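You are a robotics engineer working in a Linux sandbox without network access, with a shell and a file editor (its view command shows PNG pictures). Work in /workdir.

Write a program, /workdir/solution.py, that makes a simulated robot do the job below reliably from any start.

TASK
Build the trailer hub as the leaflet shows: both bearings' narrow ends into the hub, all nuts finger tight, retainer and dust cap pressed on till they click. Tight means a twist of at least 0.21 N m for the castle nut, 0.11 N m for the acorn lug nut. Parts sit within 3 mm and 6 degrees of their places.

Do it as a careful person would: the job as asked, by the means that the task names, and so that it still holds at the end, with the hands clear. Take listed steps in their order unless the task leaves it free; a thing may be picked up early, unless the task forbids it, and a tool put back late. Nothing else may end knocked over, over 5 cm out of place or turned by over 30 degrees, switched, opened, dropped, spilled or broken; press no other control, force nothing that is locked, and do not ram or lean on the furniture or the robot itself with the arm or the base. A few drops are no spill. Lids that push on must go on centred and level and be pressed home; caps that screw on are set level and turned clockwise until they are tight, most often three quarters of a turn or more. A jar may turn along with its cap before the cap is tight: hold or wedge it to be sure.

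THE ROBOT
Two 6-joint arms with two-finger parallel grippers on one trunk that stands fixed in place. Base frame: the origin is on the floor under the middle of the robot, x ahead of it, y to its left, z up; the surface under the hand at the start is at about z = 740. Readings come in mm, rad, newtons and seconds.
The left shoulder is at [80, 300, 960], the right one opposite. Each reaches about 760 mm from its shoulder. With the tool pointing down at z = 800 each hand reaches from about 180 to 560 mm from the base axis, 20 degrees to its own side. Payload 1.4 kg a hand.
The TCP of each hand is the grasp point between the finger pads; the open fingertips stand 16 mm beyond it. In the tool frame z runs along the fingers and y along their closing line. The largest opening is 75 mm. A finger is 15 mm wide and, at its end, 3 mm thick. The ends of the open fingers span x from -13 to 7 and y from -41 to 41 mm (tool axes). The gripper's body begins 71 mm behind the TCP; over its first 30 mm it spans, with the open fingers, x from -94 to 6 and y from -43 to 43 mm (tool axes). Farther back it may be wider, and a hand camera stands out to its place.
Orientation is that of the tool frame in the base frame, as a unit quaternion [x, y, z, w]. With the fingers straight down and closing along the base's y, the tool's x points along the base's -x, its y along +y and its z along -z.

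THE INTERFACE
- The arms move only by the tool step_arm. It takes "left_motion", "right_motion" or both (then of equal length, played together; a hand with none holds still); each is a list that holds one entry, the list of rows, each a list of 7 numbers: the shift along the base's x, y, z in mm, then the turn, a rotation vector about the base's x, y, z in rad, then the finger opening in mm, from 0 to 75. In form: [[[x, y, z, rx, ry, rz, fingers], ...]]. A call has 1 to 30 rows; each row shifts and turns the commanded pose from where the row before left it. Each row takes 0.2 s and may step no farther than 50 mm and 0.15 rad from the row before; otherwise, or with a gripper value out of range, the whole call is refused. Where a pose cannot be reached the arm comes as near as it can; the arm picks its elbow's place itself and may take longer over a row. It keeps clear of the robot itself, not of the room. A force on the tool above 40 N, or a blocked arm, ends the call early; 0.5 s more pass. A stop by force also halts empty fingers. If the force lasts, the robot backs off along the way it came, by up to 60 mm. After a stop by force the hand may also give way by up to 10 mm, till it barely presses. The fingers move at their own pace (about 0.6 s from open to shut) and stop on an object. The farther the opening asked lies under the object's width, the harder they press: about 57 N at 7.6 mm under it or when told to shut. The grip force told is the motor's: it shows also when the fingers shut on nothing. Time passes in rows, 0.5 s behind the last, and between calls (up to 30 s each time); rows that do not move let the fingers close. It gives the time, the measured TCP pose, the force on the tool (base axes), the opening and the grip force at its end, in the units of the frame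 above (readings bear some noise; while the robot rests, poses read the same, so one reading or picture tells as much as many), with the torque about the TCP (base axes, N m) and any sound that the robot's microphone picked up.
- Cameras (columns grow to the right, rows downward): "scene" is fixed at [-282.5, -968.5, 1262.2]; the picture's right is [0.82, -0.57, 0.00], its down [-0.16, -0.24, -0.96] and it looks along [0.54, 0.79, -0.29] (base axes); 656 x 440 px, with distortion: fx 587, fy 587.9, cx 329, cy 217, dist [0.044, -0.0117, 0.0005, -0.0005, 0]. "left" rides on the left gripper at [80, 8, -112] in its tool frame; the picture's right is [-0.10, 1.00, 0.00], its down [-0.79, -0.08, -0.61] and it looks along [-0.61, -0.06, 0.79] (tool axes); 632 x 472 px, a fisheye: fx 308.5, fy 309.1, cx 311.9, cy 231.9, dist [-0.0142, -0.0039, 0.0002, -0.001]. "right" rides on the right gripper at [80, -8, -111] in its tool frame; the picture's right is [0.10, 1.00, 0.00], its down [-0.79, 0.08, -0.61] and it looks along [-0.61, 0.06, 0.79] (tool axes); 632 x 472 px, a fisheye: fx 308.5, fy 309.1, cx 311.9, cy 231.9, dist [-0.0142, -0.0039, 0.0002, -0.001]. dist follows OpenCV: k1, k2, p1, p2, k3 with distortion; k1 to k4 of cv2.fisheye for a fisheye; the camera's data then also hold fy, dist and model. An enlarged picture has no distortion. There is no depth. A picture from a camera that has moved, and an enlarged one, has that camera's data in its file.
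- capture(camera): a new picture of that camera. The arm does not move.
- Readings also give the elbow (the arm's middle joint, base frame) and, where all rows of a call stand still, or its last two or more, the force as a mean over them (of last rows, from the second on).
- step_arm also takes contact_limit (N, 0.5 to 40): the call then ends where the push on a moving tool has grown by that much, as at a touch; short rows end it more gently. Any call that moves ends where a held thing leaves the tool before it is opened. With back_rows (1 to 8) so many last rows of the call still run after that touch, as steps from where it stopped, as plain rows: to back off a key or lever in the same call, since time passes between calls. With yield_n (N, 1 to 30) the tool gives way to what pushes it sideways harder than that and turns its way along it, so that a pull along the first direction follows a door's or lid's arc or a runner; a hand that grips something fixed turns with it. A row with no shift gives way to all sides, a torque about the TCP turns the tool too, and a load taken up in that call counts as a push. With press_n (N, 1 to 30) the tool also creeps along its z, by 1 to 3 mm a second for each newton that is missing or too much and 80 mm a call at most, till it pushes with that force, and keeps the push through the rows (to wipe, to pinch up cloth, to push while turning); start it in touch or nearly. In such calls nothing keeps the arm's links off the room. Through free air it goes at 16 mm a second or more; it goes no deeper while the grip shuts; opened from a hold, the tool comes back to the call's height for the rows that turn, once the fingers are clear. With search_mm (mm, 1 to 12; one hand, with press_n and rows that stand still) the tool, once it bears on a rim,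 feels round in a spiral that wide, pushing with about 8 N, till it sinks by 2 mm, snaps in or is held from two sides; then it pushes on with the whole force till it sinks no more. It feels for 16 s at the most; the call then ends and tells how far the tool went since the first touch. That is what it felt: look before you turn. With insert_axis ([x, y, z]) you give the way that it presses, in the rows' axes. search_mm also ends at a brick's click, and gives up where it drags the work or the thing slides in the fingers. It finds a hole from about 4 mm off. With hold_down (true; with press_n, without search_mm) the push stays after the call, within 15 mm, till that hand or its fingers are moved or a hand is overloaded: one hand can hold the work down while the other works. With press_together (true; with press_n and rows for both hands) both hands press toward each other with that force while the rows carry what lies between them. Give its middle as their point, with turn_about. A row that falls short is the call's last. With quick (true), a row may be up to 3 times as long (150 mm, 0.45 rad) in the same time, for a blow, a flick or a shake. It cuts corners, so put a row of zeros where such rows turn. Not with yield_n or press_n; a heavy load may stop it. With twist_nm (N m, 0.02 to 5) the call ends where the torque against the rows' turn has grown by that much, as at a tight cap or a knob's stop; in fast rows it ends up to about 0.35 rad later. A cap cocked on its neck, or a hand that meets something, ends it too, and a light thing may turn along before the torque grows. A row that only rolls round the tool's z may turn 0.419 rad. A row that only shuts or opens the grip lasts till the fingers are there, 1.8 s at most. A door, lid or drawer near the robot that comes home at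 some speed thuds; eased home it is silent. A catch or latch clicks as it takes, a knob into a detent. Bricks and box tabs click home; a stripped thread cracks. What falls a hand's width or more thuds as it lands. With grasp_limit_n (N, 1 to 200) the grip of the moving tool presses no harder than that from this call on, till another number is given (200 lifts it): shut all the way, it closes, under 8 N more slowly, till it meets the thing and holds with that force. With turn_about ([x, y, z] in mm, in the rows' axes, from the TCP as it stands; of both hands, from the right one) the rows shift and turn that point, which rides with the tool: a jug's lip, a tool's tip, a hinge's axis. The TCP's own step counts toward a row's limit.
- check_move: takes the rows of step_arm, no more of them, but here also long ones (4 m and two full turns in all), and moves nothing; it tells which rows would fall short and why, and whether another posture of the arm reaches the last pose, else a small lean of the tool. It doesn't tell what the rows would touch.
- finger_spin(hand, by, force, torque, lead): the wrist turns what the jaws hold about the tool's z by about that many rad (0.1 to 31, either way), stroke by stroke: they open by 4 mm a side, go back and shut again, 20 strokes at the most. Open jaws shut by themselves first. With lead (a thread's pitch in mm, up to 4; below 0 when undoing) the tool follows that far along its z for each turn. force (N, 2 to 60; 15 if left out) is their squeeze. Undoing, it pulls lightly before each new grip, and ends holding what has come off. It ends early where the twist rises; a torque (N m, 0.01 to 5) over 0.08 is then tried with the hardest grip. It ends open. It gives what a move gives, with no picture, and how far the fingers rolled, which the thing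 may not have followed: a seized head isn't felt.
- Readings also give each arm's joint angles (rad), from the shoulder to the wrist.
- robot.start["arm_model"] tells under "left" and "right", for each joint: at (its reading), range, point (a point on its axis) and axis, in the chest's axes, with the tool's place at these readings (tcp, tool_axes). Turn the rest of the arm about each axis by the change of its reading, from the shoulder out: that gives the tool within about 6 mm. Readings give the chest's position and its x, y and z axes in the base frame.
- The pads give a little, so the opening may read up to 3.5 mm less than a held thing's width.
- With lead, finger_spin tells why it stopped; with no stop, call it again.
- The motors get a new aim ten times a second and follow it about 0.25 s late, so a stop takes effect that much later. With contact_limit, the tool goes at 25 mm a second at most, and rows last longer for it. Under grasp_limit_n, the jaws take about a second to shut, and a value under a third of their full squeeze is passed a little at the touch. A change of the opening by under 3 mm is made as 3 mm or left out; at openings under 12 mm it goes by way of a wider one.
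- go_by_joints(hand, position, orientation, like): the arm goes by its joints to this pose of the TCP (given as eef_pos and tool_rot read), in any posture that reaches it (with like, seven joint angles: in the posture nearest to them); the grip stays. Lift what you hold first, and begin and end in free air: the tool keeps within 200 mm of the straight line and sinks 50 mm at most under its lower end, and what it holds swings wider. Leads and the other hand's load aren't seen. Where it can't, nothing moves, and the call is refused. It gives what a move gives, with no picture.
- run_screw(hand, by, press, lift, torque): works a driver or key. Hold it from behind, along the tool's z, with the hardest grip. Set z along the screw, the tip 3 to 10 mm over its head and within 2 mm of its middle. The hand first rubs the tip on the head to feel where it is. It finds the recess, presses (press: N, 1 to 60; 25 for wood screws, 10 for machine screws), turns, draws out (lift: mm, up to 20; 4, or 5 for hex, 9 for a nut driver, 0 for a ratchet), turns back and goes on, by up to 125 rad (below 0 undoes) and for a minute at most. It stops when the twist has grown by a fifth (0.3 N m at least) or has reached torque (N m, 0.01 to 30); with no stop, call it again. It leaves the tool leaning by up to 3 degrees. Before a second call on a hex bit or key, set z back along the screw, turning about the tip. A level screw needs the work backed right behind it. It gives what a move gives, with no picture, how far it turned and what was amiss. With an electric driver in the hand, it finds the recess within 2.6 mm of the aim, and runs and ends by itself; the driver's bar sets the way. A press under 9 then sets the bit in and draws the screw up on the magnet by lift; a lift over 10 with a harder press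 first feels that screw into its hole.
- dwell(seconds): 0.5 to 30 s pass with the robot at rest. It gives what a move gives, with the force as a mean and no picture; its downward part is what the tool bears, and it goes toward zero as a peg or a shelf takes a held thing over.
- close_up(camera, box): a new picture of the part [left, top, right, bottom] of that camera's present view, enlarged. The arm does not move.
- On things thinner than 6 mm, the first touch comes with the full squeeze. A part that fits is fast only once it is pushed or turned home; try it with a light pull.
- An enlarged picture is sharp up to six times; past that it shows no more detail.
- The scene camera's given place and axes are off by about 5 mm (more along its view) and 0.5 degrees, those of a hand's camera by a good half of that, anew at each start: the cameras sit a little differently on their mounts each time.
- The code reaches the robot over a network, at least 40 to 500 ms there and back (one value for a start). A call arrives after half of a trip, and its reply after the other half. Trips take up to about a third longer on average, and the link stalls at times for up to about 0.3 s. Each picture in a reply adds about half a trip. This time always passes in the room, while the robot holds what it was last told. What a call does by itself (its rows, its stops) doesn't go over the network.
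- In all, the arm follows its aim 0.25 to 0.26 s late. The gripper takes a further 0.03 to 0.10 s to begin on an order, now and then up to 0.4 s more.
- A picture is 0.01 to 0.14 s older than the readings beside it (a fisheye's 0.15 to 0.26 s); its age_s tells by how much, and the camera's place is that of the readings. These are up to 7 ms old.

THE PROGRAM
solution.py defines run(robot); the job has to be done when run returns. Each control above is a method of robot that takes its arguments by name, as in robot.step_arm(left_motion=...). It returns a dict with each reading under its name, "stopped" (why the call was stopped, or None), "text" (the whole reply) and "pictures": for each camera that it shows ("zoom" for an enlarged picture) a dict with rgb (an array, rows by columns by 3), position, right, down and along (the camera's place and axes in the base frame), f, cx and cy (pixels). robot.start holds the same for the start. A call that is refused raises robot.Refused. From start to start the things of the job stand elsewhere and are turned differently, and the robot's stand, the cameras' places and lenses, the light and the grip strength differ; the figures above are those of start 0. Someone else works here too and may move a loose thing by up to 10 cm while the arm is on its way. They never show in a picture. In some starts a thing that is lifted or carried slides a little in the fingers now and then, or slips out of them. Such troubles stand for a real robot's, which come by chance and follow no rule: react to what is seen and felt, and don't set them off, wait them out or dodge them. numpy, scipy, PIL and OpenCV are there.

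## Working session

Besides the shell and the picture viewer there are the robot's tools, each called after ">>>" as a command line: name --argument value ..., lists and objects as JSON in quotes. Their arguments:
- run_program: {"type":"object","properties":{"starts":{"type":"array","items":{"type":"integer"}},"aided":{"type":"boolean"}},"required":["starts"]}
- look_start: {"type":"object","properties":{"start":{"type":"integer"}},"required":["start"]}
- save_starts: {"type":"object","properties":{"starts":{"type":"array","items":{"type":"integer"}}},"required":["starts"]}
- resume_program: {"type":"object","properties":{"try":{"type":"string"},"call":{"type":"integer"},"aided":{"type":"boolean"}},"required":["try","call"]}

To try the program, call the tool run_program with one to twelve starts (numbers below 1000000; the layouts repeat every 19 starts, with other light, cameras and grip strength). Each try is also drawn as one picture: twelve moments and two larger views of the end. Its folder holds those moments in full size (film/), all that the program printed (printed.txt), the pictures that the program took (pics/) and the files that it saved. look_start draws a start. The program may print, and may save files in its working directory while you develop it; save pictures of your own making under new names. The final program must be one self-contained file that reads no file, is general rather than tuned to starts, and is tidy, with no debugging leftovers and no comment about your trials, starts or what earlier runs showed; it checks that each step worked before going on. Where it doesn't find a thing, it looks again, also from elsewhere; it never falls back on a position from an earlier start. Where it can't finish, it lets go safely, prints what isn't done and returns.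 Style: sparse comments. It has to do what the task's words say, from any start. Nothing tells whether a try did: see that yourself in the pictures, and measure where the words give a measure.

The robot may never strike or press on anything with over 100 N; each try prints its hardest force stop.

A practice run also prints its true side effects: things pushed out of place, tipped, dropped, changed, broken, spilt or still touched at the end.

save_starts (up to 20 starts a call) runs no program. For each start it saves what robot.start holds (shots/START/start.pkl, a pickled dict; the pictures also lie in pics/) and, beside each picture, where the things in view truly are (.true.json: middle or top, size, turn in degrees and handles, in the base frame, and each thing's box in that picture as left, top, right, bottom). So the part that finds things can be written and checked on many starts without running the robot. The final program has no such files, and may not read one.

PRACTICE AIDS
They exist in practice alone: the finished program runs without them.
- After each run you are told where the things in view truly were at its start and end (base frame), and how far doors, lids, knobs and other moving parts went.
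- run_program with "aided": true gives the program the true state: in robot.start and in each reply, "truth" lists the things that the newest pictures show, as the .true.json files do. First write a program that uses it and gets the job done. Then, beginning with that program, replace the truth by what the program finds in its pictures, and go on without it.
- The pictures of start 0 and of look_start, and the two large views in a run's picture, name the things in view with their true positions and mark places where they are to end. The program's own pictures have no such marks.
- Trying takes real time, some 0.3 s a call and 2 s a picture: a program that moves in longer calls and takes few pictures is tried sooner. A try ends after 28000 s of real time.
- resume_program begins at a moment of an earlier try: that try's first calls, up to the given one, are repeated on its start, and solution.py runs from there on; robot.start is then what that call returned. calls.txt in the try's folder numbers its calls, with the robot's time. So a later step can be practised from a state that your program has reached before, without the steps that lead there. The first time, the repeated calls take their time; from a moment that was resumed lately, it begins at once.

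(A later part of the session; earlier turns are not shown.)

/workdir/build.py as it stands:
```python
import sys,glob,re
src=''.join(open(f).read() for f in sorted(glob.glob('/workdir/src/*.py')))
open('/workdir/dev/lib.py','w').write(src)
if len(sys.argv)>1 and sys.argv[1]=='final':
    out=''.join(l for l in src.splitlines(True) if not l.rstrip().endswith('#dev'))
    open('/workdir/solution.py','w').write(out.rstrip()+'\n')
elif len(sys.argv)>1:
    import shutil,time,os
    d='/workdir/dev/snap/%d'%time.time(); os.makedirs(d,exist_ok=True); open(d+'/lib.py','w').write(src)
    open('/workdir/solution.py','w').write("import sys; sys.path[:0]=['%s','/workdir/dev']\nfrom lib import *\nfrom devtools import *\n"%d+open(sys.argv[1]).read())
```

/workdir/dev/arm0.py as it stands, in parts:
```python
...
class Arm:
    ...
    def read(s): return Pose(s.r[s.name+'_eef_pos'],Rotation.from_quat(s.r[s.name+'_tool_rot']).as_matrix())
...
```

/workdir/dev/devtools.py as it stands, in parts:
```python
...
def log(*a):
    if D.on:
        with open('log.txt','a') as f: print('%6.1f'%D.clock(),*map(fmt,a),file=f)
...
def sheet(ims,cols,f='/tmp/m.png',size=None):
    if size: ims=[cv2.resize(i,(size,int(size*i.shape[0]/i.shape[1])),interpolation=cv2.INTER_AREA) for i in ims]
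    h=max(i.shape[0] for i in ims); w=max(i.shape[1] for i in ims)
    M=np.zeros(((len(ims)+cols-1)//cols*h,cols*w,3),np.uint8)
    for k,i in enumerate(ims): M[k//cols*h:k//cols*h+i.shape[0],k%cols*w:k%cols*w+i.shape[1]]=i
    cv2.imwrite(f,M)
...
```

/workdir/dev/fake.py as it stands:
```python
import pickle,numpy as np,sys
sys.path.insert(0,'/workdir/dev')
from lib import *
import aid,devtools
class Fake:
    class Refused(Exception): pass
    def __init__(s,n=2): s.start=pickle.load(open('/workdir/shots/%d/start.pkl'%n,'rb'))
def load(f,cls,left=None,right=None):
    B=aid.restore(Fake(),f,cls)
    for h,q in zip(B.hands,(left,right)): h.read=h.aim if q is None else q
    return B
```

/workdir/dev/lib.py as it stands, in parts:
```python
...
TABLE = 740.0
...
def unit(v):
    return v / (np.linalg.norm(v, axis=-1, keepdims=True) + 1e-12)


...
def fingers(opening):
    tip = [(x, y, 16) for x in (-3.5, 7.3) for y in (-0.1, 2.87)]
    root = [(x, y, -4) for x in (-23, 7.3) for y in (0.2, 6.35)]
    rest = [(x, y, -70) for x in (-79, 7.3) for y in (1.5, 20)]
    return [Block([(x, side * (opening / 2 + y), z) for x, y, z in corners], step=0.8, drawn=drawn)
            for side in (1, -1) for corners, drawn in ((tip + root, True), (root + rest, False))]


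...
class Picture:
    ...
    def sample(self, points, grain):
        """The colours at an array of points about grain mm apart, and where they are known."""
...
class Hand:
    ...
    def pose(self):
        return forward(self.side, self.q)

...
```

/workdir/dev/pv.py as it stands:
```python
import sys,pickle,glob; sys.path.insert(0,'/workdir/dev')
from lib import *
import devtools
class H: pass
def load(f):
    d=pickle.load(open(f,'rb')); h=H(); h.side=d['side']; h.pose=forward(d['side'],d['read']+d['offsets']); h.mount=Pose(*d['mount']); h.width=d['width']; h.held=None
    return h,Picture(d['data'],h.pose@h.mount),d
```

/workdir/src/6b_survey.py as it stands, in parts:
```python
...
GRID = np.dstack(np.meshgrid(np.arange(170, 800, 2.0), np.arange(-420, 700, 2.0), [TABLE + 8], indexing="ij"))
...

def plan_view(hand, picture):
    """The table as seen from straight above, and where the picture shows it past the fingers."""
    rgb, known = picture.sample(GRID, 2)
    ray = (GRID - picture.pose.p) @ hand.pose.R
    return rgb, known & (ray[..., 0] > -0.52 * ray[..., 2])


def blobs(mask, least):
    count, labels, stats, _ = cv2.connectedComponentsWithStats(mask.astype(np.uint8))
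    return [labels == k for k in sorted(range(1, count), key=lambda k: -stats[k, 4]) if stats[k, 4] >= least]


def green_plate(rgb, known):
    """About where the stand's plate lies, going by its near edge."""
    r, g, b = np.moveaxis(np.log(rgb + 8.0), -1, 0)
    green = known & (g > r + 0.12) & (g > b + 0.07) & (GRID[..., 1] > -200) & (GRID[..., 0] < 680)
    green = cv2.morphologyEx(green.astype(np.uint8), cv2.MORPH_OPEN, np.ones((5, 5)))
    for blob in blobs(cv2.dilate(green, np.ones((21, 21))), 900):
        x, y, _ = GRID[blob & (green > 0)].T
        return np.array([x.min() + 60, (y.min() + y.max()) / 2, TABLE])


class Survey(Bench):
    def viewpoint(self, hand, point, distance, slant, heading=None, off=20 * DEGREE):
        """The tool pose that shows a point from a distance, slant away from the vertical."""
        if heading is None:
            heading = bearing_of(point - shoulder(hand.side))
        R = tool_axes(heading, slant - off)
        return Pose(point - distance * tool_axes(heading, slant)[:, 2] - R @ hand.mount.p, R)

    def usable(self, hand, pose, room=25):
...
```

View /tmp/m.png

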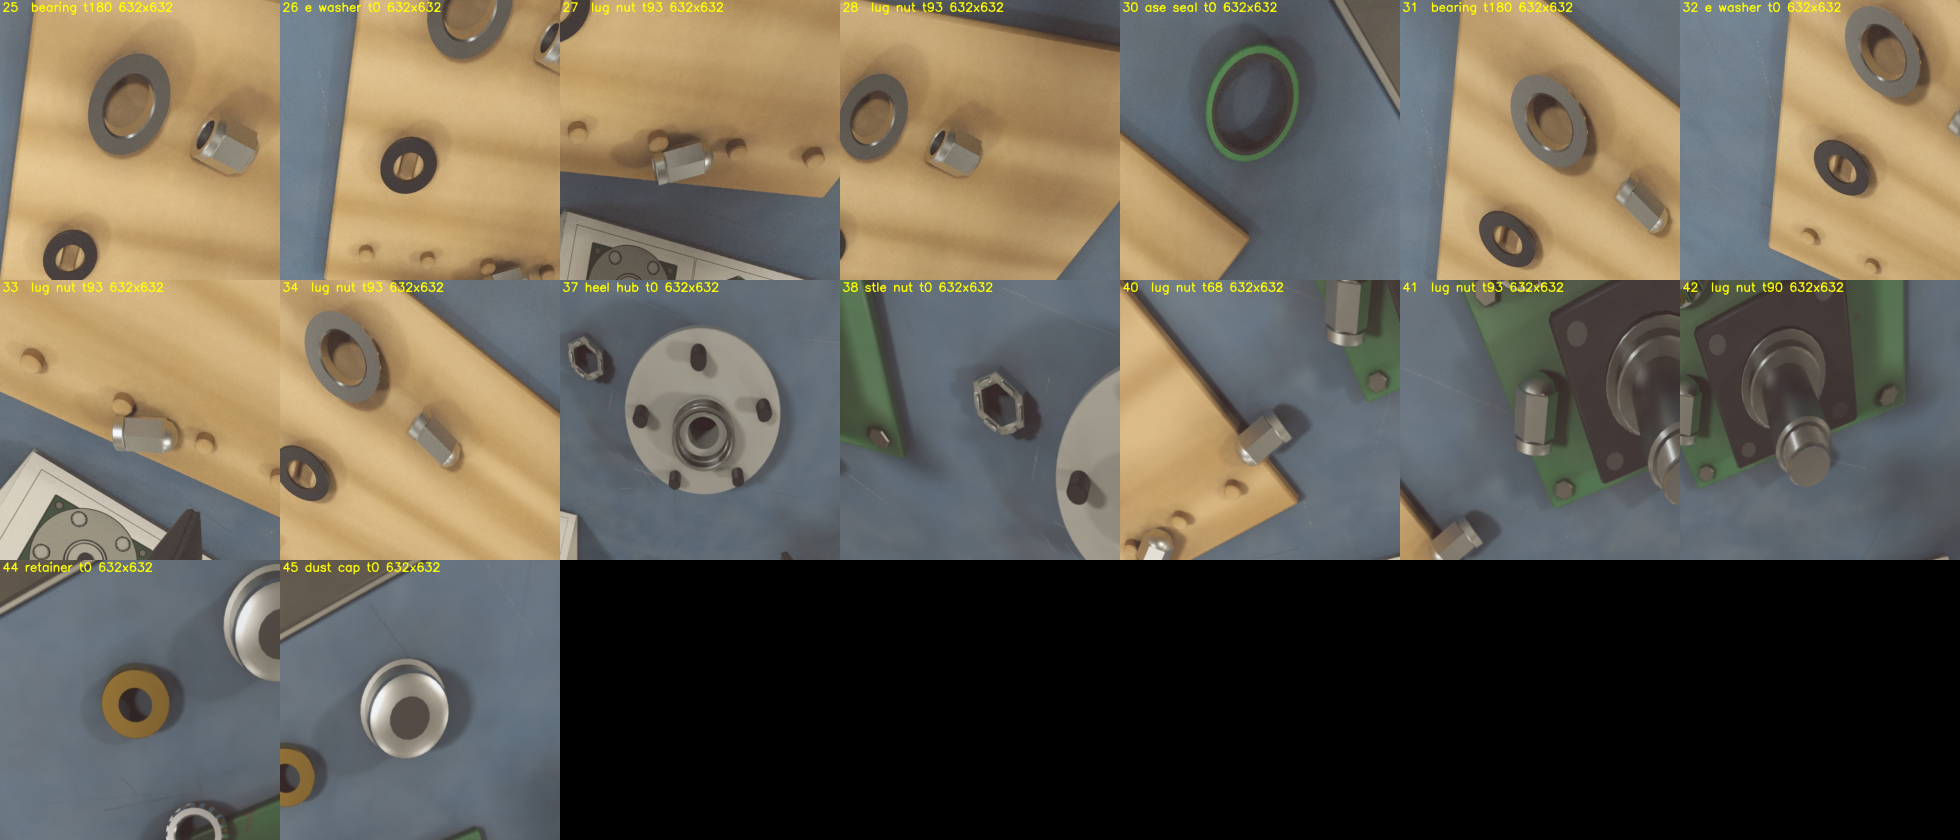

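```bash
cd /workdir; python3 - <<'E'
s=open('src/6b_survey.py').read()
a=s.index('def plan_view'); b=s.index('def blobs')
s=s[:a]+'''def plan_view(hand, picture):
    """The table as seen from straight above, and where the picture shows it past the fingers."""
    rgb, known = picture.sample(GRID, 2)
    ray = (GRID - picture.pose.p) @ picture.pose.R @ hand.mount.R.T
    return rgb, known & (ray[..., 0] > -0.53 * ray[..., 2])


def disc(size):
    return cv2.getStructuringElement(cv2.MORPH_ELLIPSE, (size, size))


def opened(mask, size):
    return cv2.morphologyEx(mask.astype(np.uint8), cv2.MORPH_OPEN, disc(size)) > 0


def grown(mask, size):
    return cv2.dilate(mask.astype(np.uint8), disc(size)) > 0


def hues(rgb):
    """How much redder than blue, and how much greener than either."""
    r, g, b = np.moveaxis(np.log(rgb + 8.0), -1, 0)
    return r - b, g - np.maximum(r, b)


'''+s[b:]
a=s.index('    r, g, b = np.moveaxis(np.log(rgb + 8.0), -1, 0)\n    green ='); b=s.index('class Survey')
s=s[:a]+'''    green = opened(known & (hues(rgb)[1] > 0.08) & (GRID[..., 1] > -200) & (GRID[..., 0] < 680), 5)
    for blob in blobs(grown(green, 21), 900):
        x, y, _ = GRID[blob & green].T
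        return np.array([x.min() + 60, (y.min() + y.max()) / 2, TABLE])


'''+s[b:]
open('src/6b_survey.py','w').write(s)
E
python3 build.py; cat >> dev/pv.py <<'E'
import fake,aid
RUNS=sorted(glob.glob('/workdir/runs/046_start*'))+['/workdir/runs/045_start9']
def bench(r,cls):
    B=fake.load(r+'/surveyed.state',cls); V=pickle.load(open(r+'/views.pkl','rb'))
    for v in V:
        h,p,d=load(r+'/raw/%03d.pkl'%v['wide']); v['hand']=B.left if v['side']>0 else B.right; v['pic']=p; v['read']=d['read']
    return B,V
def mosaic(V):
    best=np.full(GRID.shape[:2],9.); M=np.zeros(GRID.shape,np.uint8)
    for v in V:
        rgb,known=plan_view(v['hand'],v['pic']); sl=np.where(known,unit(GRID-v['pic'].pose.p)[...,2],9)
        M[sl<best]=rgb[sl<best]; best=np.minimum(best,sl)
    return M,best<-0.5
E
python3 - <<'E'
import sys; sys.path.insert(0,'/workdir/dev')
from pv import *
ims=[]
for r in RUNS[:8]:
    B,V=bench(r,Assembly); M,k=mosaic(V); warm,green=hues(M); mat=np.median(warm[k])
    print(r[-8:],mat,np.percentile(warm[k],[5,50,70,80,90,95]))
    ims+=[(M*np.where(k,1,.4)[...,None]).astype(np.uint8)[::-1,::-1,::-1].copy(),cv2.applyColorMap(np.clip((warm-mat+.2)*160,0,255).astype(np.uint8),cv2.COLORMAP_JET)[::-1,::-1]]
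devtools.sheet(ims,4,size=490)
E
```

```text
6_start0 -0.3132153744569459 [-0.41 -0.31 -0.02  0.03  0.19  0.53]
6_start1 -0.16705408466316563 [-0.32 -0.17  0.14  0.18  0.25  0.56]
_start10 -0.22078783762175025 [-0.34 -0.22  0.08  0.12  0.26  0.55]
_start11 -0.2623642644674913 [-0.36 -0.26  0.05  0.09  0.24  0.57]
_start12 -0.157392173751429 [-0.26 -0.16  0.16  0.22  0.27  0.63]
_start15 -0.2814124594381857 [-0.37 -0.28  0.02  0.08  0.19  0.51]
6_start3 -0.27443684570176075 [-0.38 -0.27  0.    0.05  0.15  0.55]
6_start5 -0.05043085362689226 [-0.3  -0.05  0.13  0.18  0.24  0.59]
```

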